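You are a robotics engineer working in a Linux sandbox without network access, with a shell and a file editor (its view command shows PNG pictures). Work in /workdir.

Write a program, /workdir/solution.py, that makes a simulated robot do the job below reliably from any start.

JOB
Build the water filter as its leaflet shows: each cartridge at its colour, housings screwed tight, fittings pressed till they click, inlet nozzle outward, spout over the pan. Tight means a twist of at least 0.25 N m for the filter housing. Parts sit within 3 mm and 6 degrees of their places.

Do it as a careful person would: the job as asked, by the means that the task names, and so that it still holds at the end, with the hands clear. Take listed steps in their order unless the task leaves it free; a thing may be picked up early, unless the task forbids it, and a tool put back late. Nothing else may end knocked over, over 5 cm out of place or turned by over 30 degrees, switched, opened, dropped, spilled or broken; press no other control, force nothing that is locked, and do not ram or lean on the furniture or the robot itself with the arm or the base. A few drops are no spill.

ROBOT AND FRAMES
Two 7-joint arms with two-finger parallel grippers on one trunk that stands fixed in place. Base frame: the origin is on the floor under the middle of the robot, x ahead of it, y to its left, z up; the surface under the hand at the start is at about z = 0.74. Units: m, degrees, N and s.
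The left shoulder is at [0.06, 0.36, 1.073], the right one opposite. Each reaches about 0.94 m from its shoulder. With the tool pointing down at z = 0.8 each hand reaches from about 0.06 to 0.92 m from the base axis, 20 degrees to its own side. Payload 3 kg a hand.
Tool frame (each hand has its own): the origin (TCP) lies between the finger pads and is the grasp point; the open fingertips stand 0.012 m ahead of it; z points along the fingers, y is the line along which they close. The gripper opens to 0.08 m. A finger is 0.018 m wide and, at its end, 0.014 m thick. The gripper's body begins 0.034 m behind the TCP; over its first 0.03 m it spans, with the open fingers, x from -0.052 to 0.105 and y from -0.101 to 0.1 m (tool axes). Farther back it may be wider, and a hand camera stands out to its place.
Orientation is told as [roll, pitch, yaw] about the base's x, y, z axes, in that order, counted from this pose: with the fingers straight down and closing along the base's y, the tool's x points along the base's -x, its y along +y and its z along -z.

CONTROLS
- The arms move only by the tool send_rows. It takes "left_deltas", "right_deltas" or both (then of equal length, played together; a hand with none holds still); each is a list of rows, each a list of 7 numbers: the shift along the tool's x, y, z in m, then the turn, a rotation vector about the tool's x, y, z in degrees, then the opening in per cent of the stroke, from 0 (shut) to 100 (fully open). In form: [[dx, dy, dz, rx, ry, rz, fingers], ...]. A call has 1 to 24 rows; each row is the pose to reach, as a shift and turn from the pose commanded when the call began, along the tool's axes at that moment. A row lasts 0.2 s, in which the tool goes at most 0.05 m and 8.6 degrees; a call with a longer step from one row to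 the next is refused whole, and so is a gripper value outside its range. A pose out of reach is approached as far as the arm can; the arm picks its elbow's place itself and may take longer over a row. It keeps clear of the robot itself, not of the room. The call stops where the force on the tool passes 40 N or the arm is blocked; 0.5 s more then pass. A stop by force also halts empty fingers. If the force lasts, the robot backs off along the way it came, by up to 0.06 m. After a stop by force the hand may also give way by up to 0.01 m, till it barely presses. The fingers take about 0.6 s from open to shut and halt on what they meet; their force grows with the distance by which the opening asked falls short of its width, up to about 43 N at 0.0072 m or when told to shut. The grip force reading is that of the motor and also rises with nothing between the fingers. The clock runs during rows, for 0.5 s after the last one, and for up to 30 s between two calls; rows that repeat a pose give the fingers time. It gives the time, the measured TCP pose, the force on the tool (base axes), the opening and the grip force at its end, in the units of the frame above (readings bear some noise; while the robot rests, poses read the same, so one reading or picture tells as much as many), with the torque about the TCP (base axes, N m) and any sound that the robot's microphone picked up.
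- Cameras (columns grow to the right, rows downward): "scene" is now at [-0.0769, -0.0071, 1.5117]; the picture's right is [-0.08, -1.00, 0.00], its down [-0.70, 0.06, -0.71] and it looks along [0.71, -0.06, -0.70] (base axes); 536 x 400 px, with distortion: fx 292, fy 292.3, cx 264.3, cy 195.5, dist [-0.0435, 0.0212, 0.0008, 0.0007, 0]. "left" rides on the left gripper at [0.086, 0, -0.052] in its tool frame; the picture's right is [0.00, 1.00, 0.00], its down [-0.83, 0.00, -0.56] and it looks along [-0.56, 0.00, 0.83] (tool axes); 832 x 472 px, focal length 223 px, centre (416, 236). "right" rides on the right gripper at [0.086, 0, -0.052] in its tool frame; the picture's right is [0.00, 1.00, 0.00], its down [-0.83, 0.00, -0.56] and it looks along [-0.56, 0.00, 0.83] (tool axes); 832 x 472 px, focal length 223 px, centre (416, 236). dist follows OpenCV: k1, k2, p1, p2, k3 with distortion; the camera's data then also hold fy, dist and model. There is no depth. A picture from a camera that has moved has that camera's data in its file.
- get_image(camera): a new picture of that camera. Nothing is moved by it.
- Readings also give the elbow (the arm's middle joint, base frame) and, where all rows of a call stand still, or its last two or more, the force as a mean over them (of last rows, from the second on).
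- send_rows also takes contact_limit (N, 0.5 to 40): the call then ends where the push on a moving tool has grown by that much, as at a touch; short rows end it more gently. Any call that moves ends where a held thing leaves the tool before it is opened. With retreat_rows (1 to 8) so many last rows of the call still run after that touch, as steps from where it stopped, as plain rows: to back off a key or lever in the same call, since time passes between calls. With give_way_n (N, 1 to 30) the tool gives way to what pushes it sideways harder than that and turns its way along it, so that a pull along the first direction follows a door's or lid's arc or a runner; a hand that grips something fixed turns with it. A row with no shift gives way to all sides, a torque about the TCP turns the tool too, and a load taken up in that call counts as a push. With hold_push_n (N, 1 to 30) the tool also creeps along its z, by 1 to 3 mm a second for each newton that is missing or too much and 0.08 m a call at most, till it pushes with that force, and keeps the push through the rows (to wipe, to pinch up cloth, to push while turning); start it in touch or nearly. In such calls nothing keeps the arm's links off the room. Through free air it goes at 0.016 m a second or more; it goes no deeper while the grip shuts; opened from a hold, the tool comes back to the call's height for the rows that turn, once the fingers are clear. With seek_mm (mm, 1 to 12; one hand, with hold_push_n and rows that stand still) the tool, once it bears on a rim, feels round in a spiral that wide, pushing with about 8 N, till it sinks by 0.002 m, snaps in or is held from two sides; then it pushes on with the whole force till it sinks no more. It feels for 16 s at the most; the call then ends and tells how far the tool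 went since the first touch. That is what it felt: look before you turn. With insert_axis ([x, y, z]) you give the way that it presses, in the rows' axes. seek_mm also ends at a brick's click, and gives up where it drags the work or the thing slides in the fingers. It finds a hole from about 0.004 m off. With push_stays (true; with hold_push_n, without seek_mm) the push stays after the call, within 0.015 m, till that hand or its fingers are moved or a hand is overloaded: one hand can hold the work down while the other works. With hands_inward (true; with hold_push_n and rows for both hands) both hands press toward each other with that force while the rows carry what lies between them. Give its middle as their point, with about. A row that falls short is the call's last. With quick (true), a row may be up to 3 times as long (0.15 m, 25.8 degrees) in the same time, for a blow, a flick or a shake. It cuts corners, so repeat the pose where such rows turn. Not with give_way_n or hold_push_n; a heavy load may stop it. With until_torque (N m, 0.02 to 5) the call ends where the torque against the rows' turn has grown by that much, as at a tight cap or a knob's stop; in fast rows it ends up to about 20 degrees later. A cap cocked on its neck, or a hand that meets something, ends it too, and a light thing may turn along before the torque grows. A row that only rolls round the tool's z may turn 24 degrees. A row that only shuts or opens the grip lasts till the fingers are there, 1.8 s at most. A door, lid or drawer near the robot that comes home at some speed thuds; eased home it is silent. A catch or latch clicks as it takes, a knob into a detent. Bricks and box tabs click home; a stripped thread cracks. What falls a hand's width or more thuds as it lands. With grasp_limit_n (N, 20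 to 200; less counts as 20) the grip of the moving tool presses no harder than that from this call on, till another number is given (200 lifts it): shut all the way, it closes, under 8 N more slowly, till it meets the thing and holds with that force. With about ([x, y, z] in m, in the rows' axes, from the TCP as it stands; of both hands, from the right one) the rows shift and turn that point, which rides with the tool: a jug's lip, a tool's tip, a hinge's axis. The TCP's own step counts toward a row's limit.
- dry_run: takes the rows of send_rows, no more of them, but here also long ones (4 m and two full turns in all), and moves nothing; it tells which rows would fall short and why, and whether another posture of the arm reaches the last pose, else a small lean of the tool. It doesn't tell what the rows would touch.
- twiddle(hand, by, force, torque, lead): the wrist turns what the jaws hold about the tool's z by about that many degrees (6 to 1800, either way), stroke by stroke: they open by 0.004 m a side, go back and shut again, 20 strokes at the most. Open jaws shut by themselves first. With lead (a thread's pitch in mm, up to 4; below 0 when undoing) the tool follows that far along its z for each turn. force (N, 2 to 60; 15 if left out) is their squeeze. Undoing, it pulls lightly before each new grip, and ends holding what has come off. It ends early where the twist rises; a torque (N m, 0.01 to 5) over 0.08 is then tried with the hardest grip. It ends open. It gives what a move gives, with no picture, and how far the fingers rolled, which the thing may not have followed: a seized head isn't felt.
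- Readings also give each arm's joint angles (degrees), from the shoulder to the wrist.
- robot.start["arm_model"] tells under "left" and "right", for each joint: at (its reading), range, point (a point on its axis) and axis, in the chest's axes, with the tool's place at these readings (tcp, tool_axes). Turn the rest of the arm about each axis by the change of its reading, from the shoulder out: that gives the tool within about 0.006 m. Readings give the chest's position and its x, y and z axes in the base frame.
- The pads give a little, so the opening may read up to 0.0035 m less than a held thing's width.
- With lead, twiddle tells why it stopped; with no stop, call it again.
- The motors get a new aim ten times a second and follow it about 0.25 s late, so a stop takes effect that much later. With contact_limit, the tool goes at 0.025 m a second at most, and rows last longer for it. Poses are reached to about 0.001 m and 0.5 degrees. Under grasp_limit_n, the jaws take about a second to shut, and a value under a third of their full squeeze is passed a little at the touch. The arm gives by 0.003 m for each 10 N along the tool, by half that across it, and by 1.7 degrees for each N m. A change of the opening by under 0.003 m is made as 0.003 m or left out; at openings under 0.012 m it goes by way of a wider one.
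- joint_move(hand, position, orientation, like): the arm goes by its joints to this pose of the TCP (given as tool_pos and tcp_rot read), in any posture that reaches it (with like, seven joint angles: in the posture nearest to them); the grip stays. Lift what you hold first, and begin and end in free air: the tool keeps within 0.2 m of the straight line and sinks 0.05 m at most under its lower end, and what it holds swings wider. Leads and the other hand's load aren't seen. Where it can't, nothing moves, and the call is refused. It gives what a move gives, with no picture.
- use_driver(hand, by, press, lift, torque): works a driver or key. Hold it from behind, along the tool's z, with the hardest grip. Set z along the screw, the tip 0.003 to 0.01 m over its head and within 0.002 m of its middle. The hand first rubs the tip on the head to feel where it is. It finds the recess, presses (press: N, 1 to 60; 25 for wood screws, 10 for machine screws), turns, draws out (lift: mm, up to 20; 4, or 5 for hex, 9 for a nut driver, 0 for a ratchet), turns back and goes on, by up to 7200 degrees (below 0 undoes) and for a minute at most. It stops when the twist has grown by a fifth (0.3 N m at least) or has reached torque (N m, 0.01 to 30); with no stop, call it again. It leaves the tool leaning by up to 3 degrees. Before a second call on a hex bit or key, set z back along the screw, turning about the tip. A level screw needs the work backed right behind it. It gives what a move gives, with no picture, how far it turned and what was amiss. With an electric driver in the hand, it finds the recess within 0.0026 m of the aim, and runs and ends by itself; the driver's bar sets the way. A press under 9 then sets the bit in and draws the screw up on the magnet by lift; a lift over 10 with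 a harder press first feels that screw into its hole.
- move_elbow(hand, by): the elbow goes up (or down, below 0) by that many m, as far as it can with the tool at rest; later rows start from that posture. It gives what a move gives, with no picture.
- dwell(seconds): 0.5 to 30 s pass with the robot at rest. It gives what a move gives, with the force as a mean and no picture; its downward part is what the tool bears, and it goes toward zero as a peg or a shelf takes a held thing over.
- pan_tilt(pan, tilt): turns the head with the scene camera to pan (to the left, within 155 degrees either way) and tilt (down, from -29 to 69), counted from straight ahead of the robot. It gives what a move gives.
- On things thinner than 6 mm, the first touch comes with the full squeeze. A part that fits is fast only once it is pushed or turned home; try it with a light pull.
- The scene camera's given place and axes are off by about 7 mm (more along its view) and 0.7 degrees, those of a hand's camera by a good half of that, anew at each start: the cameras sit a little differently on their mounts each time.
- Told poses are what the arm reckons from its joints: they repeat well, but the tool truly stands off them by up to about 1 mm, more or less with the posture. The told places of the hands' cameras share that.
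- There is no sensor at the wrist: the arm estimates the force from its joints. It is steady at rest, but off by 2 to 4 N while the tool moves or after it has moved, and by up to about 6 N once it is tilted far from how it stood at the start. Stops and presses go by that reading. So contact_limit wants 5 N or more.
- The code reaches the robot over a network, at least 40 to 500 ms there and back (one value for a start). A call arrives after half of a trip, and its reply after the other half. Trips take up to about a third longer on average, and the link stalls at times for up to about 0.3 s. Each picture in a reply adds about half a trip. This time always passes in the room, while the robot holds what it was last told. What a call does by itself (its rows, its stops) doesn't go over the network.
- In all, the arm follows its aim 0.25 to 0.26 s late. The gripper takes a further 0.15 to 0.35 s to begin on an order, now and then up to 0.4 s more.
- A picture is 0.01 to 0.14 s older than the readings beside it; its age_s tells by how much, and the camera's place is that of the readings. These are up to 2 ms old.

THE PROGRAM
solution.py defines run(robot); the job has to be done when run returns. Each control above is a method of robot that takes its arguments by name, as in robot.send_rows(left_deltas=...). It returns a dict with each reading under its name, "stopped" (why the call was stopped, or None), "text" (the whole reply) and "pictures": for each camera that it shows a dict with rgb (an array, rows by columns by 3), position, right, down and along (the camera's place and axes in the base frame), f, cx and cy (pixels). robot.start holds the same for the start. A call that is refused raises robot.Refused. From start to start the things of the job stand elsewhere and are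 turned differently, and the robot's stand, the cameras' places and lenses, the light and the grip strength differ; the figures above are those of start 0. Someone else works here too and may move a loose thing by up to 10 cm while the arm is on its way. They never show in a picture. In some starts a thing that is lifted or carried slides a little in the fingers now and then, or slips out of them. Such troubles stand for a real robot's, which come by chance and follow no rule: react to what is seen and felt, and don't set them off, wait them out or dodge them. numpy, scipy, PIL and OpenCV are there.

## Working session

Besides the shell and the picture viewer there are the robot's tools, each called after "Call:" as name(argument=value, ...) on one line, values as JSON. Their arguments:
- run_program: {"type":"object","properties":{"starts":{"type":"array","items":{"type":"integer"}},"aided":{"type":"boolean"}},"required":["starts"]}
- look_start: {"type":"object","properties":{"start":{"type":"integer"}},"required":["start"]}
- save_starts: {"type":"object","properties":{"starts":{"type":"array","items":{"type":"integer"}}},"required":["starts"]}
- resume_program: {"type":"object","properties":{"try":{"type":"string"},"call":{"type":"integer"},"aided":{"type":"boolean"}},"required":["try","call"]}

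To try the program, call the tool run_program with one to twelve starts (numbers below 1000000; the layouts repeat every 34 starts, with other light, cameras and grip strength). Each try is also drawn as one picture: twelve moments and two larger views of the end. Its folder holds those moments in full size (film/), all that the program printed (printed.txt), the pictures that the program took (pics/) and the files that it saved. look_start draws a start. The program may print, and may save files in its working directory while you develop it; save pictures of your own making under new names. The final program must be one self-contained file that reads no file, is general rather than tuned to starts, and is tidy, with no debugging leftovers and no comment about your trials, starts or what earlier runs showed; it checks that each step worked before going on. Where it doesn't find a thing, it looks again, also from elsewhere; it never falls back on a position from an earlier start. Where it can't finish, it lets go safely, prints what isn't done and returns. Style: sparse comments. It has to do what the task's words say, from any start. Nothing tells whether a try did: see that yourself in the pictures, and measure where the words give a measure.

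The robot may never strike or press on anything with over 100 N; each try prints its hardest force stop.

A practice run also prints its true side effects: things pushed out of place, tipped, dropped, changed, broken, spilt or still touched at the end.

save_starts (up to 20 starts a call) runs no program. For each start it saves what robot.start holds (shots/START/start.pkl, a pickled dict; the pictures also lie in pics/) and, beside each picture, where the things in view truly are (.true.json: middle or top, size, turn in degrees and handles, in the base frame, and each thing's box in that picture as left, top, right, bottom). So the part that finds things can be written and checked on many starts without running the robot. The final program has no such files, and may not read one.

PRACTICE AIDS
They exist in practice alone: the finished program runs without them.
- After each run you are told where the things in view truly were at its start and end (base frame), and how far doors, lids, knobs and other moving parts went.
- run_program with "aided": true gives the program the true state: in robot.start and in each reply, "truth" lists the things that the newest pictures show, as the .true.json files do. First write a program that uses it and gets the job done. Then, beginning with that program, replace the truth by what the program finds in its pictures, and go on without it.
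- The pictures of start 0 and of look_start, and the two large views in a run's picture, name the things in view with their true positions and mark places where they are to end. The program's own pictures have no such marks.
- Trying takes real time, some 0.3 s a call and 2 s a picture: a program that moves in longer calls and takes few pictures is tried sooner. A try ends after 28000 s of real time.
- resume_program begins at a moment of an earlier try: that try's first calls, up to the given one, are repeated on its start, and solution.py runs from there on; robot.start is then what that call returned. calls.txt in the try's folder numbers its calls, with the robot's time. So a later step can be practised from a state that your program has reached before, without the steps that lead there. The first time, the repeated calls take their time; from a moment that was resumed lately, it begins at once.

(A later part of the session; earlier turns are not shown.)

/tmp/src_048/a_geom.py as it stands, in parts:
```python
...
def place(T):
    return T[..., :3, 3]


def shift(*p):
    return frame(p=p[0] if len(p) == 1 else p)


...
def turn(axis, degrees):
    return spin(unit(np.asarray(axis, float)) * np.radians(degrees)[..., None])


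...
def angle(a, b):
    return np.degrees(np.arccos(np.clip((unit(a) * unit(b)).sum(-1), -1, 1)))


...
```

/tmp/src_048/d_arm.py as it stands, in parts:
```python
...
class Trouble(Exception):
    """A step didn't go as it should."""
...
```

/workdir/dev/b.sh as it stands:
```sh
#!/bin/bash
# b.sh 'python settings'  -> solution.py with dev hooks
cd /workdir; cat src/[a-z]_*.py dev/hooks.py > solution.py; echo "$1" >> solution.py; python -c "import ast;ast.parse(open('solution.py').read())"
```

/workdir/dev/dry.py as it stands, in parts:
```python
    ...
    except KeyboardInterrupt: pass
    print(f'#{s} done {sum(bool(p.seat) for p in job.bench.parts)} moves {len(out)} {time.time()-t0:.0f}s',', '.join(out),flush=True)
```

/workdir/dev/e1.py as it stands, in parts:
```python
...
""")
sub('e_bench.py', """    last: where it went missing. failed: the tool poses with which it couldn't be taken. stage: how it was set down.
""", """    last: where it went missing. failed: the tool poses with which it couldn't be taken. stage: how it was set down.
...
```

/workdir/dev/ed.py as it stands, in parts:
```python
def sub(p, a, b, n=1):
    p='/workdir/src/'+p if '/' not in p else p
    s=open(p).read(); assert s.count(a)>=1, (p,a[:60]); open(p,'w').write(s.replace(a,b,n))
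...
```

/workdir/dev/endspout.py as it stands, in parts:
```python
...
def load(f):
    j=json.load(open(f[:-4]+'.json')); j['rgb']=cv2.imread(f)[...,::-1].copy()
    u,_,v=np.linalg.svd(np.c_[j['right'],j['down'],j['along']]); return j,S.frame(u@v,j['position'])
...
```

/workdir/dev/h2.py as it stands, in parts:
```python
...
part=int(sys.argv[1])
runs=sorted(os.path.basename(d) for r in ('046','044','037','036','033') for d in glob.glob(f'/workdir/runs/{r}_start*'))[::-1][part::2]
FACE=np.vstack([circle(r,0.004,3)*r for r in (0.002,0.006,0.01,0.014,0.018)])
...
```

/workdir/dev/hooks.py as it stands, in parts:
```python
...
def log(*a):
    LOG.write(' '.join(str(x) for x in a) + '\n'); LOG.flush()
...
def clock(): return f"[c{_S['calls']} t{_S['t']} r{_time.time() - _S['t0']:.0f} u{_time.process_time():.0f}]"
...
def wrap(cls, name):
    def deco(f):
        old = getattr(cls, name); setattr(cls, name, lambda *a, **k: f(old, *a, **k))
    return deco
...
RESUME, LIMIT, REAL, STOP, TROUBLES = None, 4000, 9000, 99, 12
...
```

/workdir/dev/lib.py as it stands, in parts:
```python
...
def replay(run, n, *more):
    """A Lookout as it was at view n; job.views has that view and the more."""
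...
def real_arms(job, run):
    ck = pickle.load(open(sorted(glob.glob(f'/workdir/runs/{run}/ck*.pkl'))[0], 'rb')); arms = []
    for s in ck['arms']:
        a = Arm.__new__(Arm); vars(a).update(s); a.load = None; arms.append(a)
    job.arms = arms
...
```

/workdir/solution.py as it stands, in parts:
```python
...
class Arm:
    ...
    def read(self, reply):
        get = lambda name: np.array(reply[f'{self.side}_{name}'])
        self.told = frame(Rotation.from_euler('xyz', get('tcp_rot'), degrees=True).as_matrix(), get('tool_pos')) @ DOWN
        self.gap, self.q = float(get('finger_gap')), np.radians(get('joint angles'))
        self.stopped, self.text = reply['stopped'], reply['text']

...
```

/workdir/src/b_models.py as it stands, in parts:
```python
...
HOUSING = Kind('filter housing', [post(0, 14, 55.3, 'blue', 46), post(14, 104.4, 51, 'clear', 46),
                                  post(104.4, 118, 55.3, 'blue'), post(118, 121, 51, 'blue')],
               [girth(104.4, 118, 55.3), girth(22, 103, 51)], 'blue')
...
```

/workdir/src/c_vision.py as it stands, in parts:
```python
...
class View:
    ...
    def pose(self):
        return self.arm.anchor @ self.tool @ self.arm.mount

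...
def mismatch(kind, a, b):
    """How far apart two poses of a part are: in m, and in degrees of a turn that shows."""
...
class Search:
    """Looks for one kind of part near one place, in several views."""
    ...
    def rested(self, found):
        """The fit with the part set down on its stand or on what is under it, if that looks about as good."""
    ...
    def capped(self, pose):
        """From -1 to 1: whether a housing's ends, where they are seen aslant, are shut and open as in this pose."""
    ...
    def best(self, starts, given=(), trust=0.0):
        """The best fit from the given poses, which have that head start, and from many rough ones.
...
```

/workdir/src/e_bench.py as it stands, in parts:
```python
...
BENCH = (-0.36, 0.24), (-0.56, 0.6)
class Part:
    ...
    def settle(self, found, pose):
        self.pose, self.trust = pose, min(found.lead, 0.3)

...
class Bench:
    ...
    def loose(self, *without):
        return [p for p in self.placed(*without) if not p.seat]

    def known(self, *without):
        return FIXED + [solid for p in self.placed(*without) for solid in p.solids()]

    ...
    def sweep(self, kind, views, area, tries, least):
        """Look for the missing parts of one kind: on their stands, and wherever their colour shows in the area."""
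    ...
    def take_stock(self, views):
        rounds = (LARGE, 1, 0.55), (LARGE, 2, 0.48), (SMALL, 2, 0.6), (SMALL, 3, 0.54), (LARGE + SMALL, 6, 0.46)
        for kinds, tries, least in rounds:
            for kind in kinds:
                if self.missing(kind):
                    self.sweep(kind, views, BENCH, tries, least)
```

View /workdir/dev/o.png

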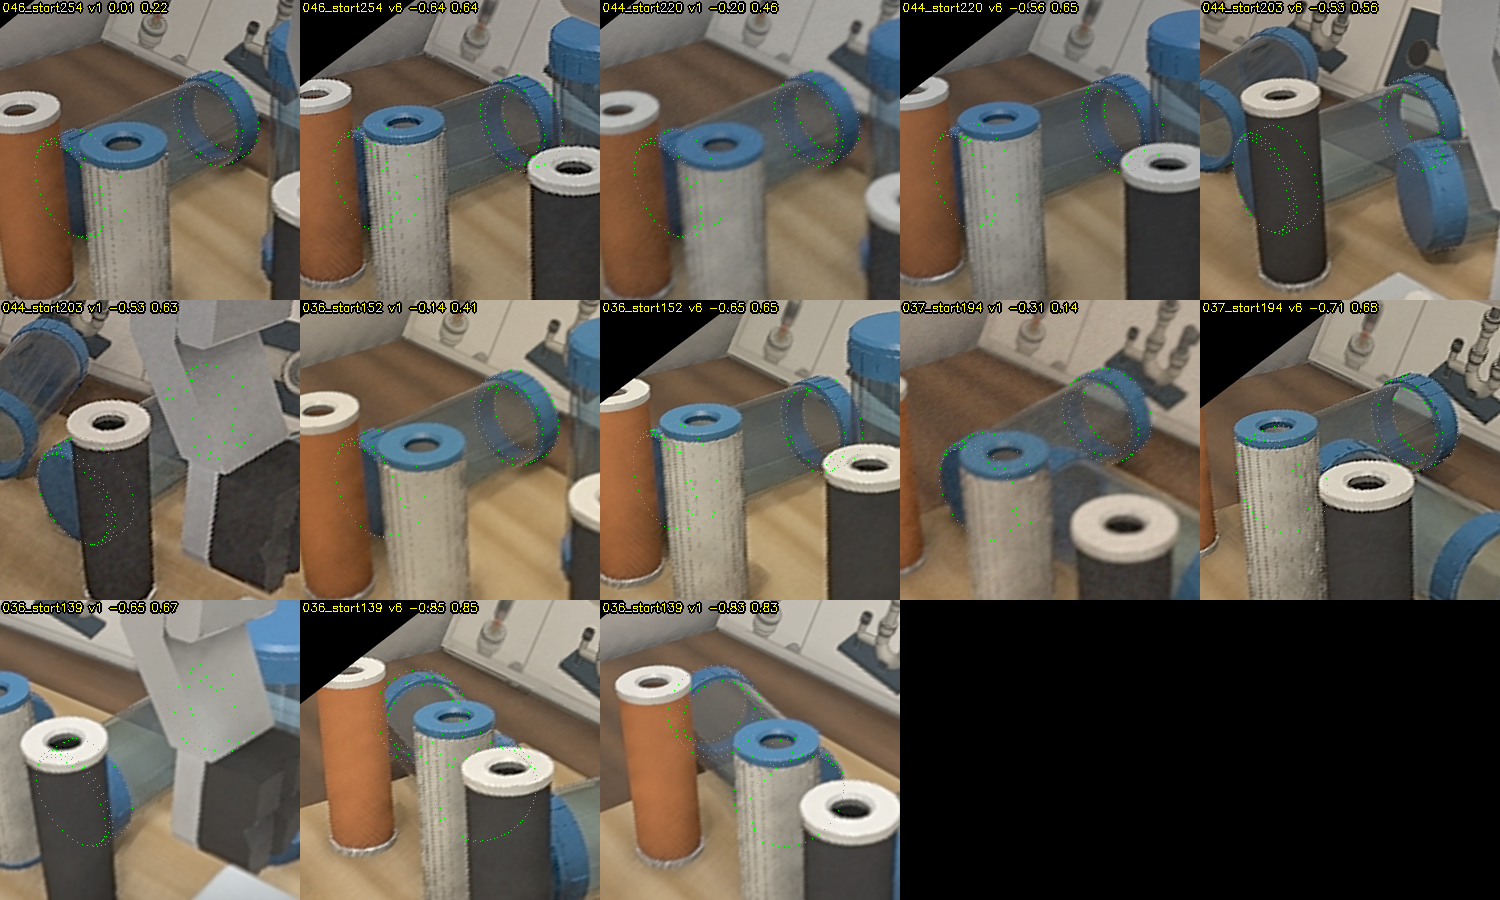

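```bash
cd /workdir && cat > dev/e3.py <<'E'
from ed import sub
sub('e_bench.py', """                    self.sweep(kind, views, BENCH, tries, least)
""", """                    self.sweep(kind, views, BENCH, tries, least)
        # A housing's ends are told apart anew, now that all that may hide them is known.
        for part in (p for p in self.loose() if p.kind is HOUSING):
            search = Search(HOUSING, views, self.known(part), place(part.pose), 0.02)
            found, part.trust = search.best([], [part.pose]), 0.0
            if found and found.edges > 0.35:
                part.settle(found, search.rested(found).pose)
""")
E
dev/py dev/e3.py; cat > dev/h10.py <<'E'
from lib import *
part=int(sys.argv[1])
runs=sorted(os.path.basename(d) for r in ('046','044','037','036') for d in glob.glob(f'/workdir/runs/{r}_start*'))[::-1][part::2]
for run in runs:
    t0=time.time()
    cs=sorted(glob.glob(f'/workdir/runs/{run}/ck*.pkl'))
    if not cs: continue
    ck=pickle.load(open(cs[0],'rb'))
    job=replay(run,*range(1,ck['views']+1)); views=job.views
    for v in views:
        s=next(a for a in ck['arms'] if a['side']==v.arm.side); v.arm.anchor,v.arm.mount,v.arm.balance=s['anchor'],s['mount'],s['balance']
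    out=[]
    for flip in (0,1):
        b=Bench(); b.sweep=lambda *a:None
        for p,q in zip(b.parts,ck['parts']):
            p.pose=q['pose']
            if p.kind is HOUSING and flip and p.pose is not None: p.pose=p.pose@turn(X,180)@shift(0,0,0.0026)
        b.take_stock(views)
        for p,q in zip(b.parts[1:4],ck['parts'][1:4]):
            if p.pose is None: out.append('MISSING'); continue
            d,a=mismatch(HOUSING,q['pose'],p.pose)
            out.append(f"{'up' if abs(p.pose[2,2])>0.7 else 'ly'} t{p.trust:.2f} d{d*1e3:.1f}{' FLIP' if a>90 else ''}")
    print(run,len(views),' | '.join(out),f'{time.time()-t0:.0f}s',flush=True)
E
(dev/py dev/h10.py 0 > /tmp/a.txt 2>&1 & dev/py dev/h10.py 1 > /tmp/b.txt 2>&1; wait); cat /tmp/a.txt /tmp/b.txt
```

```text
046_start258 10 ly t0.30 d0.0 | ly t0.29 d0.1 | ly t0.00 d0.0 | ly t0.30 d0.2 | ly t0.29 d0.1 | ly t0.00 d2.2 FLIP 7s
046_start256 10 ly t0.30 d0.1 | up t0.30 d0.0 | ly t0.29 d0.0 | ly t0.30 d0.1 | up t0.30 d0.0 | ly t0.29 d0.1 8s
046_start254 10 up t0.30 d0.0 | up t0.30 d0.0 | ly t0.13 d0.1 | up t0.30 d0.0 | up t0.30 d0.0 | ly t0.15 d0.1 8s
046_start252 10 ly t0.29 d0.1 | ly t0.28 d0.0 | up t0.30 d0.0 | ly t0.29 d0.1 | ly t0.28 d0.0 | up t0.30 d0.0 8s
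046_start250 10 ly t0.27 d0.1 | ly t0.10 d0.1 | ly t0.00 d0.1 | ly t0.28 d0.1 | ly t0.11 d0.1 | ly t0.00 d0.2 7s
044_start227 14 ly t0.27 d0.1 | up t0.30 d0.1 | ly t0.28 d0.2 | ly t0.27 d0.0 | up t0.30 d0.1 | ly t0.27 d0.2 9s
044_start223 10 ly t0.30 d0.0 | ly t0.29 d0.1 | ly t0.30 d0.0 | ly t0.30 d0.0 | ly t0.29 d0.2 | ly t0.30 d0.0 8s
044_start220 10 up t0.30 d0.0 | up t0.30 d0.0 | ly t0.09 d0.1 | up t0.30 d0.0 | up t0.30 d0.0 | ly t0.06 d0.2 8s
044_start203 10 ly t0.28 d0.1 | ly t0.00 d0.0 | ly t0.30 d0.1 | ly t0.28 d0.1 | ly t0.00 d0.0 | ly t0.30 d0.1 7s
044_start201 10 ly t0.26 d0.0 | ly t0.28 d0.5 | up t0.30 d0.0 | ly t0.26 d0.1 | ly t0.28 d0.5 | up t0.30 d0.0 7s
037_start199 10 ly t0.29 d0.1 | up t0.30 d0.0 | ly t0.29 d0.1 | ly t0.29 d0.1 | up t0.30 d0.0 | ly t0.29 d0.1 8s
037_start197 10 ly t0.27 d0.1 | up t0.30 d0.0 | ly t0.29 d0.1 | ly t0.27 d0.1 | up t0.30 d0.0 | ly t0.29 d0.1 7s
037_start195 10 ly t0.25 d1.7 | ly t0.30 d0.1 | up t0.30 d0.0 | ly t0.25 d1.7 | ly t0.30 d0.1 | up t0.30 d0.0 7s
037_start193 10 up t0.30 d0.1 | ly t0.25 d0.0 | ly t0.22 d0.0 | up t0.30 d0.2 | ly t0.25 d0.0 | ly t0.22 d0.0 7s
037_start191 10 up t0.30 d0.0 | ly t0.30 d0.0 | up t0.30 d0.0 | up t0.30 d0.0 | ly t0.30 d0.4 | up t0.30 d0.0 8s
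036_start154 10 ly t0.30 d0.1 | up t0.30 d0.0 | ly t0.29 d1.0 | ly t0.30 d0.1 | up t0.30 d0.0 | ly t0.29 d1.2 8s
036_start152 10 up t0.30 d0.0 | up t0.30 d0.0 | ly t0.10 d0.2 | up t0.30 d0.0 | up t0.30 d0.0 | ly t0.10 d0.2 7s
036_start146 10 ly t0.29 d0.1 | up t0.30 d0.1 | ly t0.00 d0.2 | ly t0.29 d0.1 | up t0.30 d0.1 | ly t0.00 d0.2 7s
036_start142 10 ly t0.30 d0.1 | ly t0.29 d0.0 | ly t0.21 d0.1 | ly t0.30 d0.1 | ly t0.29 d0.2 | ly t0.21 d0.1 7s
036_start139 10 up t0.30 d0.0 | ly t0.00 d0.0 | ly t0.27 d0.2 | up t0.30 d0.0 | ly t0.00 d0.0 | ly t0.27 d0.2 5s
046_start257 10 ly t0.30 d0.0 | ly t0.29 d0.0 | ly t0.30 d0.0 | ly t0.30 d0.1 | ly t0.29 d0.0 | ly t0.30 d0.1 8s
046_start255 10 up t0.29 d0.1 | ly t0.29 d0.0 | ly t0.30 d0.0 | up t0.29 d0.1 | ly t0.29 d0.0 | ly t0.30 d0.0 7s
046_start253 10 ly t0.30 d0.1 | up t0.30 d0.0 | ly t0.00 d0.0 | ly t0.30 d0.1 | up t0.30 d0.0 | ly t0.00 d0.0 8s
046_start251 10 ly t0.30 d0.1 | up t0.30 d0.1 | ly t0.25 d0.1 | ly t0.30 d0.1 | up t0.30 d0.1 | ly t0.25 d0.1 8s
046_start248 10 ly t0.28 d0.0 | up t0.30 d0.0 | ly t0.00 d0.1 | ly t0.28 d0.0 | up t0.30 d0.0 | ly t0.00 d0.1 8s
044_start226 10 up t0.30 d0.0 | up t0.30 d0.0 | up t0.27 d0.0 | up t0.30 d0.0 | up t0.30 d0.0 | up t0.27 d0.0 8s
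044_start221 10 up t0.29 d0.1 | ly t0.29 d0.1 | ly t0.30 d0.2 | up t0.30 d0.1 | ly t0.29 d0.1 | ly t0.30 d0.2 8s
044_start218 10 ly t0.27 d0.1 | up t0.30 d0.0 | ly t0.29 d0.0 | ly t0.27 d0.1 | up t0.30 d0.0 | ly t0.29 d0.0 8s
044_start202 10 ly t0.29 d0.1 | up t0.27 d0.1 | ly t0.27 d0.0 | ly t0.29 d0.0 | up t0.27 d0.1 | ly t0.27 d0.1 7s
044_start200 10 ly t0.28 d0.1 | up t0.30 d0.0 | ly t0.26 d0.1 | ly t0.28 d0.1 | up t0.30 d0.0 | ly t0.26 d0.1 8s
037_start198 10 ly t0.30 d0.2 | up t0.30 d0.1 | ly t0.28 d0.3 | ly t0.30 d0.2 | up t0.30 d0.1 | ly t0.28 d0.3 8s
037_start196 10 ly t0.29 d0.2 | ly t0.30 d0.0 | up t0.30 d0.0 | ly t0.29 d0.2 | ly t0.30 d0.1 | up t0.30 d0.0 8s
037_start194 10 ly t0.30 d0.2 | ly t0.30 d0.1 | ly t0.00 d0.0 | ly t0.30 d0.2 | ly t0.30 d0.0 | ly t0.00 d0.0 7s
037_start185 10 up t0.30 d0.0 | ly t0.30 d0.1 | ly t0.00 d0.0 | up t0.30 d0.0 | ly t0.30 d0.1 | ly t0.00 d0.0 7s
036_start153 10 up t0.29 d0.0 | ly t0.29 d0.1 | ly t0.30 d0.1 | up t0.29 d0.0 | ly t0.29 d0.0 | ly t0.30 d0.1 8s
036_start148 10 ly t0.29 d0.1 | ly t0.18 d0.1 | ly t0.00 d0.2 | ly t0.28 d0.1 | ly t0.17 d0.2 | ly t0.00 d0.2 7s
036_start144 10 ly t0.28 d0.1 | up t0.30 d0.0 | up t0.30 d0.0 | ly t0.28 d0.2 | up t0.30 d0.0 | up t0.30 d0.0 8s
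036_start140 10 ly t0.30 d0.2 | ly t0.00 d0.0 | ly t0.30 d0.1 | ly t0.30 d0.6 | ly t0.00 d0.0 | ly t0.30 d0.1 6s
036_start137 10 ly t0.16 d0.0 | ly t0.30 d0.1 | ly t0.00 d0.1 | ly t0.16 d0.0 | ly t0.30 d0.2 | ly t0.00 d0.2 7s
```

```bash
cd /workdir && grep -n "^== \|TAKE\|TROUBLE" runs/046_start258/log.txt | tail -22 | cut -c1-150; cat > /tmp/settings.py <<'E'
RESUME="/workdir/runs/046_start258/ck0971.pkl"; STOP=19; TROUBLES=8
_T = dict(phase=0)
@wrap(Search, 'capped')
def _(old, s, pose): return 0.0 if _T['phase'] == 1 else old(s, pose)
@wrap(Job, 'advance')
def _(old, job, seat, slack):
    if _T['phase'] == 0:
        _T['phase'] = 1
        for p in job.bench.parts[1:3]:
            if abs(p.pose[2, 2]) < 0.5: p.pose, p.trust = p.pose @ turn(X, 180) @ shift(0, 0, 0.0026), 0.3
        job.bench.parts[3].trust = 0.3
    return old(job, seat, slack)
@wrap(Job, 'recover')
def _(old, job, *a):
    if _T['phase'] == 1 and job.arm.load:
        _T['phase'] = 2
        def no(*a): raise Trouble('no free place (forced)')
        job.resting = no
        try: return old(job, *a)
        finally:
            del job.resting
            for p in job.bench.parts[1:4]: p.trust = 0.0
    return old(job, *a)
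@wrap(Lookout, 'end_view')
def _(old, job, part):
    v = old(job, part); s = Search(HOUSING, [v], job.bench.known(part), place(part.pose), 0.02)
    log(f'  END VIEW v{v.n} vote {s.capped(part.pose):.2f} angle {angle(place(v.pose) - place(part.pose), part.pose[:3, 2]):.0f} {clock()}'); return v
E
dev/b.sh "$(cat /tmp/settings.py)"; grep -n "^971 " runs/046_start258/calls.txt
```

```text
1213:== filter housing (40.0 125.0 844.0) [c920 t1543.0 r2054 u423]
1217: TAKE direct filter housing 2.3 l w51+16 lean 22 tcp (4.0 0.6 6.8) [c920 t1543.0 r2079 u435]
1264:== filter housing (40.0 125.0 844.0) [c960 t1612.9 r2129 u440]
1277:== filter housing (40.0 125.0 844.0) [c971 t1699.3 r2203 u441]
1279:== filter housing (40.0 40.0 844.0) [c971 t1699.3 r2203 u441]
1282: TAKE direct filter housing 2.5 l w55+16 lean 37 tcp (1.9 0.5 50.7) [c971 t1699.3 r2212 u449]
1312: TROUBLE the filter housing has met something above its seat
1330:== filter housing (40.0 40.0 844.0) [c1010 t1766.4 r2260 u455]
1337: TAKE fetch filter housing 11.3 r w51+16 lean 75 tcp (-5.7 1.8 -12.3) [c1010 t1766.4 r2337 u514]
1370:== filter housing (40.0 40.0 844.0) [c1039 t1838.2 r2370 u517]
1373: TAKE direct filter housing 2.7 r w55+16 lean 23 tcp (-2.0 0.0 52.4) [c1039 t1838.2 r2384 u528]
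1418:== filter housing (40.0 40.0 844.0) [c1077 t1900.1 r2420 u533]
1431:== filter housing (40.0 40.0 844.0) [c1088 t1986.6 r2494 u534]
1433:== filter housing (40.0 -45.0 844.0) [c1088 t1986.6 r2494 u534]
1437: TAKE fetch filter housing 15.4 l w55+6 lean 21 tcp (-5.4 -8.4 50.7) [c1088 t1986.6 r2499 u539]
1472:== filter housing (40.0 -45.0 844.0) [c1119 t2040.9 r2532 u542]
1474: TAKE direct filter housing 2.3 r w55+16 lean 45 tcp (0.0 0.0 50.7) [c1119 t2040.9 r2543 u553]
1519:== filter housing (40.0 -45.0 844.0) [c1157 t2107.8 r2590 u558]
1533:== filter housing (40.0 -45.0 844.0) [c1169 t2187.7 r2676 u560]
1535:== spout (45.0 -135.0 860.7) [c1169 t2187.7 r2676 u560]
1537: TAKE direct spout 3.9 r w9+16 lean 32 tcp (0.0 -8.0 -19.6) [c1169 t2187.7 r2677 u562]
1575:== spout (45.0 -135.0 860.7) [c1199 t2237.9 r2718 u566]
971:971 1699.5 s get_image
```

Call:
resume_program(try="046_start258", call=971)

```text
start 258: the program ran to its end; ended at 2155 s after 193 calls; force stops 0; side effects: none; picture: runs/049_start258/film.png
truly, at the start (base frame, m): sealing ring middle [0.583, 0.285, 0.76], turned -90.0 degrees; sediment cartridge middle [0.668, 0.242, 0.796], turned -90.0 degrees; sealing ring middle [0.583, 0.195, 0.76], turned -90.0 degrees; carbon cartridge middle [0.668, 0.174, 0.796], turned -90.0 degrees; sealing ring middle [0.678, -0.42, 0.76], turned -90.0 degrees; mineral cartridge middle [0.668, 0.31, 0.796], turned -90.0 degrees; inlet sieve middle [0.656, -0.363, 0.762], turned 141.0 degrees; drip pan middle [0.509, -0.337, 0.754], turned 114.0 degrees; drip grid middle [0.576, -0.455, 0.761], turned -144.0 degrees; spout collar middle [0.763, -0.385, 0.762], turned -90.0 degrees; filter housing middle [0.797, 0.304, 0.775],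 turned 0.0 degrees; filter housing middle [0.751, 0.216, 0.776], turned 108.0 degrees; filter housing middle [0.845, 0.088, 0.768], turned 0.0 degrees; link tube middle [0.743, 0.063, 0.756], turned 127.0 degrees; link tube middle [0.82, 0.0, 0.752], turned 23.0 degrees; inlet elbow middle [0.779, -0.444, 0.76], turned -163.0 degrees
truly, at the end (base frame, m): sealing ring middle [0.668, 0.07, 0.781], turned -110.0 degrees; sediment cartridge middle [0.668, 0.07, 0.838], turned -108.0 degrees; sealing ring middle [0.669, -0.015, 0.781], turned -87.0 degrees; carbon cartridge middle [0.668, -0.015, 0.838], turned -95.0 degrees; sealing ring middle [0.668, -0.099, 0.781], turned -90.0 degrees; mineral cartridge middle [0.668, -0.099, 0.838], turned -123.0 degrees; drip pan middle [0.589, -0.189, 0.788], turned 90.0 degrees; drip grid middle [0.59, -0.188, 0.795], turned -90.0 degrees; spout collar middle [0.674, -0.189, 0.783], turned 74.0 degrees; filter housing middle [0.668, -0.015, 0.843], turned 0.0 degrees; filter housing middle [0.668, 0.07, 0.843], turned -121.0 degrees; filter housing middle [0.668, -0.1, 0.843], turned 147.0 degrees; link tube middle [0.578, -0.029, 0.798], turned 90.0 degrees; link tube middle [0.578, 0.037, 0.798], turned 90.0 degrees; inlet elbow middle [0.578, 0.104, 0.799], turned -89.0 degrees; flush stopper middle [0.578, -0.079, 0.795], turned 8.0 degrees
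Trying again: the filter housing has met something above its seat
Trying again: the filter housing can't be got at
cut short
```

```bash
cd /workdir; grep -v "^    c" runs/049_start258/log.txt | cut -c1-170 | head -120
```

```text
MISSING [] [c971 t0 r1005 u1]
== filter housing (40.0 40.0 844.0) [c971 t0 r1005 u1]
  plan direct filter housing (216.7 139.7 767.6) tilt 90  none 0.7s
  plan direct filter housing (166.6 358.5 776.6) tilt 90  2.5 l w55+16 lean 37 5.9s
 TAKE direct filter housing 2.5 l w55+16 lean 37 tcp (1.9 0.5 50.7) [c971 t0 r1012 u8]
   audit v160 filt 0.62/0.20/1.4 filt 0.52/0.47/1.6
  LOCATE v[160, 161] filter housing (166.6 358.5 776.6) -> (166.6 359.4 776.6) tilt 90 turn 0.6 q 0.63 e 0.53 f 0.54 s 3.1 lead 0.14
   audit v161 filt 0.54/0.50/1.5
  INHAND v162 (-39.0 -0.0 32.0) d [ 0.  -0.  -0.1] r [0. 0. 0.] #0 q 0.54 e 0.51 f 0.13 s 2.1 lead 1.00
 INSERT filter housing [c988 t1726.2 r1030 u9]
  carried to (40.0 40.0 851.5) tilt 0 lean 53 [c992 t1735.6 r1040 u10]
  INHAND v163 (-38.9 -0.0 32.0) d [-5.2  0.   3.7] r [0.  0.4 0. ] #6 q 0.66 e 0.56 f 0.90 s 1.8 lead 1.00
   register [-0.3 -0.4] -0.5 n 325 e 0.64
 TROUBLE the filter housing has met something above its seat
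 RECOVER filter housing [c996 t1739.5 r1045 u11]
 SET_DOWN  [c996 t1739.5 r1045 u11]
  carried to (166.6 359.4 776.6) tilt 90 lean 38 [c1000 t1748.7 r1057 u11]
   lower 5 N -> 0.3 clicks 0 xy [0.2 0.5]
  LOCATE v[164, 165] filter housing (166.8 359.8 777.0) -> (164.2 360.0 776.6) tilt 90 turn 180.0 q 0.79 e 0.69 f 0.79 s 2.5 lead 0.00
== filter housing (40.0 40.0 844.0) [c1011 t1764.5 r1069 u12]
  plan direct filter housing (216.7 139.7 767.6) tilt 90  none 0.8s
  plan direct filter housing (164.2 360.0 776.6) tilt 90  3.8 l w51+16 lean 0 3.7s
 TAKE direct filter housing 3.8 l w51+16 lean 0 tcp (-0.8 -1.8 21.1) [c1011 t1764.5 r1074 u17]
   audit v166 filt 0.52/0.26/2.2 filt 0.67/0.78/0.9
  LOCATE v[166, 167] filter housing (164.2 360.0 776.6) -> (163.7 360.1 776.6) tilt 90 turn 0.4 q 0.62 e 0.52 f 0.79 s 2.2 lead 0.21
   audit v167 filt 0.60/0.80/1.2
  INHAND v168 (-21.1 0.0 2.0) d [-0.5 -0.1  1.5] r [-0.  -1.   0.4] #2 q 0.70 e 0.60 f 0.82 s 1.4 lead 1.00
 INSERT filter housing [c1029 t1791.3 r1092 u19]
  carried to (40.0 40.0 851.5) tilt 0 lean 91 [c1034 t1802.5 r1103 u19]
  INHAND v169 (-21.6 -0.1 3.5) d [-0.2 -0.1  0.2] r [-0.   0.1  0.1] #0 q 0.66 e 0.56 f 0.81 s 1.4 lead 1.00
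   register [-0.4  0. ] -0.5 n 86 e 0.58
  INHAND v170 (-21.8 -0.2 3.7) d [ 0.  -0.1 -0.3] r [ 0.  -0.3  0. ] #0 q 0.69 e 0.59 f 0.82 s 1.4 lead 1.00
   register [-0.3  0.3] -0.2 n 128 e 0.58
   lower 5 N -> 7.3 clicks 0 xy [0.4 0.2]
   register [-0.8 -0.3] -0.7 n 711 e 0.63
  LOCATE v[171, 172] filter housing (40.3 40.2 851.3) -> (40.4 40.6 852.1) tilt 0 turn 0.2 q 0.72 e 0.62 f 0.81 s 2.5 lead 0.58
== filter housing (40.0 40.0 844.0) [c1053 t1832.0 r1129 u23]
 SCREW filter housing [c1053 t1832.0 r1129 u23]
   register [-0.5 -0.4] -1.3 n 1681 e 0.72
  LOCATE v[173, 174] filter housing (40.4 40.6 845.4) -> (39.9 39.8 844.4) tilt 0 turn 0.4 q 0.69 e 0.59 f 0.78 s 3.2 lead 0.58
== filter housing (40.0 40.0 844.0) [c1064 t1920.5 r1229 u25]
DONE filter housing off [-0.1 -0.2  0.4] turn 0.5 [c1064 t1920.5 r1229 u25]
== filter housing (40.0 -45.0 844.0) [c1064 t1920.5 r1229 u25]
  plan direct filter housing (216.7 139.7 767.6) tilt 90  none 0.7s
  plan stand filter housing (216.7 139.7 767.6) tilt 90  none 0.7s
  plan fetch filter housing (216.7 139.7 767.6) tilt 90  none 2.2s
 MAKE_ROOM  [c1064 t1920.5 r1232 u28]
  plan direct filter housing (216.7 139.7 767.6) tilt 90 w/o none 0.6s
  plan stand filter housing (216.7 139.7 767.6) tilt 90 w/o none 0.6s
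  plan fetch filter housing (216.7 139.7 767.6) tilt 90 w/o none 2.1s
 STUDY filter housing [c1064 t1920.5 r1236 u32]
  END VIEW v175 vote -0.81 angle 148 [c1069 t1935.7 r1244 u33]
  LOCATE v[175, 176, 177, 178] filter housing (216.7 139.7 767.6) -> (216.5 142.4 767.6) tilt 90 turn 179.8 q 0.67 e 0.57 f 0.73 s 5.3 lead 0.27
 TROUBLE the filter housing can't be got at
 RECOVER filter housing [c1083 t1955.3 r1256 u35]
== filter housing (40.0 -45.0 844.0) [c1084 t1958.3 r1257 u35]
  plan direct filter housing (216.5 142.4 767.6) tilt 90  none 0.8s
  plan stand filter housing (216.5 142.4 767.6) tilt 90  none 0.8s
  plan fetch filter housing (216.5 142.4 767.6) tilt 90  7.3 l w55+6 lean 21 3.5s
 TAKE fetch filter housing 15.3 l w55+6 lean 21 tcp (1.1 9.9 50.7) [c1084 t1958.3 r1262 u40]
   audit v179 filt 0.69/0.81/1.1
  LOCATE v[179, 180, 176, 177, 178] filter housing (216.5 142.4 767.6) -> (216.7 142.4 767.5) tilt 90 turn 0.0 q 0.69 e 0.59 f 0.75 s 5.9 lead 0.54
   audit v180
  INHAND v181 (-49.2 -0.0 16.8) d [-0.3 -0.2  0.2] r [0.  0.3 0.2] #0 q 0.75 e 0.65 f 0.72 s 1.5 lead 1.00
 SET_DOWN  [c1102 t1986.0 r1280 u42]
  carried to (-160.0 0.0 767.8) tilt 90 lean 21 [c1106 t1995.5 r1290 u43]
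   lower 5 N -> 0.6 clicks 0 xy [0.3 0.1]
  LOCATE v[182, 183] filter housing (-159.8 0.1 768.4) -> (-164.2 -2.8 767.7) tilt 90 turn 0.1 q 0.72 e 0.62 f 0.79 s 2.5 lead 0.56
== filter housing (40.0 -45.0 844.0) [c1114 t2007.0 r1299 u45]
  plan direct filter housing (-164.2 -2.8 767.7) tilt 90  2.3 r w55+16 lean 45 12.2s
 TAKE direct filter housing 2.3 r w55+16 lean 45 tcp (0.0 0.0 50.7) [c1114 t2007.0 r1311 u57]
   audit v184 filt 0.61/0.91/0.8 spou 0.45/0.51/1.4
  LOCATE v[184, 185] filter housing (-164.2 -2.8 767.7) -> (-165.5 -3.0 767.5) tilt 90 turn 0.3 q 0.64 e 0.54 f 0.88 s 1.7 lead 0.30
   audit v185 filt 0.52/0.79/0.9
  INHAND v186 (35.5 -0.0 36.1) d [ 0.5  0.1 -0.9] r [-0.1 -0.3  0.1] #0 q 0.60 e 0.50 f 0.78 s 1.1 lead 1.00
 INSERT filter housing [c1133 t2045.4 r1332 u59]
  carried to (40.0 -45.0 851.5) tilt 0 lean 45 [c1137 t2054.8 r1341 u59]
  INHAND v187 (36.0 0.1 35.3) d [-0.1  0.1 -0.2] r [ 0.   0.3 -0. ] #0 q 0.72 e 0.62 f 0.69 s 1.0 lead 1.00
   register [ 0.4 -0.4] -1.3 n 308 e 0.62
  INHAND v188 (36.0 0.1 35.1) d [-0.1 -0.1  0. ] r [-0.  0.  0.] #0 q 0.71 e 0.61 f 0.67 s 0.9 lead 1.00
   register [ 0.2 -0.2] -1.0 n 609 e 0.63
   lower 5 N -> 8.3 clicks 6 xy [-0.3  0.2]
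   register [0.3 0.1] 0.4 n 1031 e 0.59
  LOCATE v[189, 190] filter housing (39.9 -44.8 852.3) -> (39.8 -45.4 852.6) tilt 1 turn 0.4 q 0.67 e 0.57 f 0.64 s 2.3 lead 0.58
== filter housing (40.0 -45.0 844.0) [c1152 t2075.1 r1363 u62]
 SCREW filter housing [c1152 t2075.1 r1363 u62]
   register [0.1 0. ] -0.6 n 1598 e 0.67
  LOCATE v[191, 192] filter housing (39.8 -45.4 845.9) -> (39.6 -44.9 844.4) tilt 1 turn 1.0 q 0.62 e 0.52 f 0.80 s 2.9 lead 0.60
== filter housing (40.0 -45.0 844.0) [c1164 t2154.9 r1448 u64]
DONE filter housing off [-0.4  0.1  0.4] turn 0.7 [c1164 t2154.9 r1448 u64]
== spout (45.0 -135.0 860.7) [c1164 t2154.9 r1448 u64]
 RECOVER  [c1164 t2154.9 r1448 u64]
CUT SHORT
END [c1164 t2154.9 r1448 u64]
```

```bash
cd /workdir && cat src/[a-z]_*.py > solution.py && cp solution.py /tmp/solution_clean_050.py && rm -rf /tmp/src_050 && cp -r src /tmp/src_050 && python -c "import ast;ast.parse(open('solution.py').read())" && awk 'length>120{print FNR}' solution.py; diff /tmp/solution_clean_048.py solution.py; grep -n "open(\|pickle\|truth" solution.py; ls runs | grep -E "start(27[4-9]|280|292|296|301)$"
```

```text
421a422,424
> # A housing's cap, as points, and what may hide the view through there if that end is the mouth.
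> CAP_FACE = np.vstack([circle(radius, 0.004) * radius for radius in (0.004, 0.009, 0.014, 0.018)]) + Z * 0.0585
> CAP_SCREENS = [post(42, 60.5, 56, bore=43), post(-60.5, -42, 56)]
694a698
>         flips[0] = flips[0] @ shift(0, 0, 0.0026 * (self.kind is HOUSING))
739a744,756
>     def capped(self, pose):
>         """From -1 to 1: whether a housing's ends, where they are seen aslant, are shut and open as in this pose."""
>         votes = []
>         for window, sign in itertools.product(self.windows, (1, -1) if self.kind is HOUSING else ()):
>             end = pose @ turn(X, 90 - 90 * sign)
>             eye = apply(inverse(end), place(window.pose))
>             if 27 < angle(eye - CAP_FACE.mean(0), Z) < 63:
>                 points = apply(end, CAP_FACE[np.isinf(cast(CAP_SCREENS, eye, CAP_FACE - eye))])
>                 index = window.index(window.view.project(points[window.shows(points)]))
>                 warmth = window.tints()[..., 0].take(index[window.behind.take(index) != COLOUR['blue']])
>                 votes.extend(sign * np.clip((-0.25 - warmth) / 0.15, -1, 1))
>         return sum(votes) / (len(votes) + 8)
> 
742a760
>                 0.5 * self.capped(f.pose) * (f.edges > 0.35) +
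750c768
<         Its lead is how far it is ahead of other ways of lying.
---
>         Its lead is how far it is ahead of other ways of lying; a housing has none till one of its ends has been seen.
771a790,792
>         if self.kind is HOUSING:
>             kept = any(mismatch(HOUSING, pose, best.pose)[1] < 25 for pose in given)
>             best.lead = np.clip(trust * kept + self.capped(best.pose) / 3, 0, best.lead)
1179a1201
>     origin: where it was last taken from.
1187c1209
<         self.pose = self.last = self.stage = self.seat = None
---
>         self.pose = self.last = self.origin = self.stage = self.seat = None
1257a1280,1285
>         # A housing's ends are told apart anew, now that all that may hide them is known.
>         for part in (p for p in self.loose() if p.kind is HOUSING):
>             search = Search(HOUSING, views, self.known(part), place(part.pose), 0.02)
>             found, part.trust = search.best([], [part.pose]), 0.0
>             if found and found.edges > 0.35:
>                 part.settle(found, search.rested(found).pose)
1536a1565,1575
>     def end_view(self, part):
>         """A view of a housing in which one of its ends shows aslant."""
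>         arm, options = self.use(self.handy(place(part.pose))), []
>         obstacles = self.obstacles() + self.bench.unsure()
>         for axis in (part.pose[:3, 2], -part.pose[:3, 2]):
>             end = place(part.pose) + axis * HOUSING.middle
>             tools, costs = viewpoints(arm, end, 0.035, self.bench.known(part), obstacles, [])
>             options.append((tools, costs + (angle(place(tools @ arm.mount) - end, axis) - 42) ** 2 / 150))
>         arm.reach(*map(np.concatenate, zip(*options)), obstacles)
>         return arm.look()
> 
1578a1618,1619
>             views = [*views, self.end_view(part)] if part.kind is HOUSING else views
>         with contextlib.suppress(Trouble):
1761a1803
>         part.origin = part.pose
1987a2030
> DROPS = np.array([0, 0.004, 0.009, 0.016, 0.028])
2015,2016c2058
<         drops = 0, 0.004, 0.009, 0.016, 0.028
<         return np.vstack([lifted(targets, d) for d in drops]), np.concatenate([costs + 270 * d for d in drops])
---
>         return np.vstack([lifted(targets, d) for d in DROPS]), np.concatenate([costs + 270 * d for d in DROPS])
2160,2162c2202,2204
<         """Put down what is held, on a stand, on a free place or else right below, and go up."""
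<         arm = self.arm
<         for remedy in range(0 if seat else 2, 4):
---
>         """Put down what is held, on a stand, on a free place, where it came from or else right below, and go up."""
>         arm, part = self.arm, self.arm.load
>         for remedy in range(0 if seat else 2, 5):
2164,2165c2206,2207
<                 pose = arm.load and arm.load.kind.levelled(self.where(arm.load))
<                 if arm.load and remedy == 0 and arm.load.kind is SPOUT and pose[2, 2] > 0.7:
---
>                 pose = arm.load and part.kind.levelled(self.where(part))
>                 if arm.load and remedy == 0 and part.kind is SPOUT and pose[2, 2] > 0.7:
2168,2169c2210,2213
<                     self.set_down(*self.resting(arm.load, seat, pose[None]))
<                 elif arm.load and remedy > 1:
---
>                     self.set_down(*self.resting(part, seat, pose[None]))
>                 elif arm.load and remedy == 2:
>                     self.set_down(lifted(part.origin, DROPS), 270 * DROPS)
>                 elif arm.load and remedy > 2:
2171a2216,2217
>                 if part and part.kind is HOUSING:
>                     part.trust = 0.0
```

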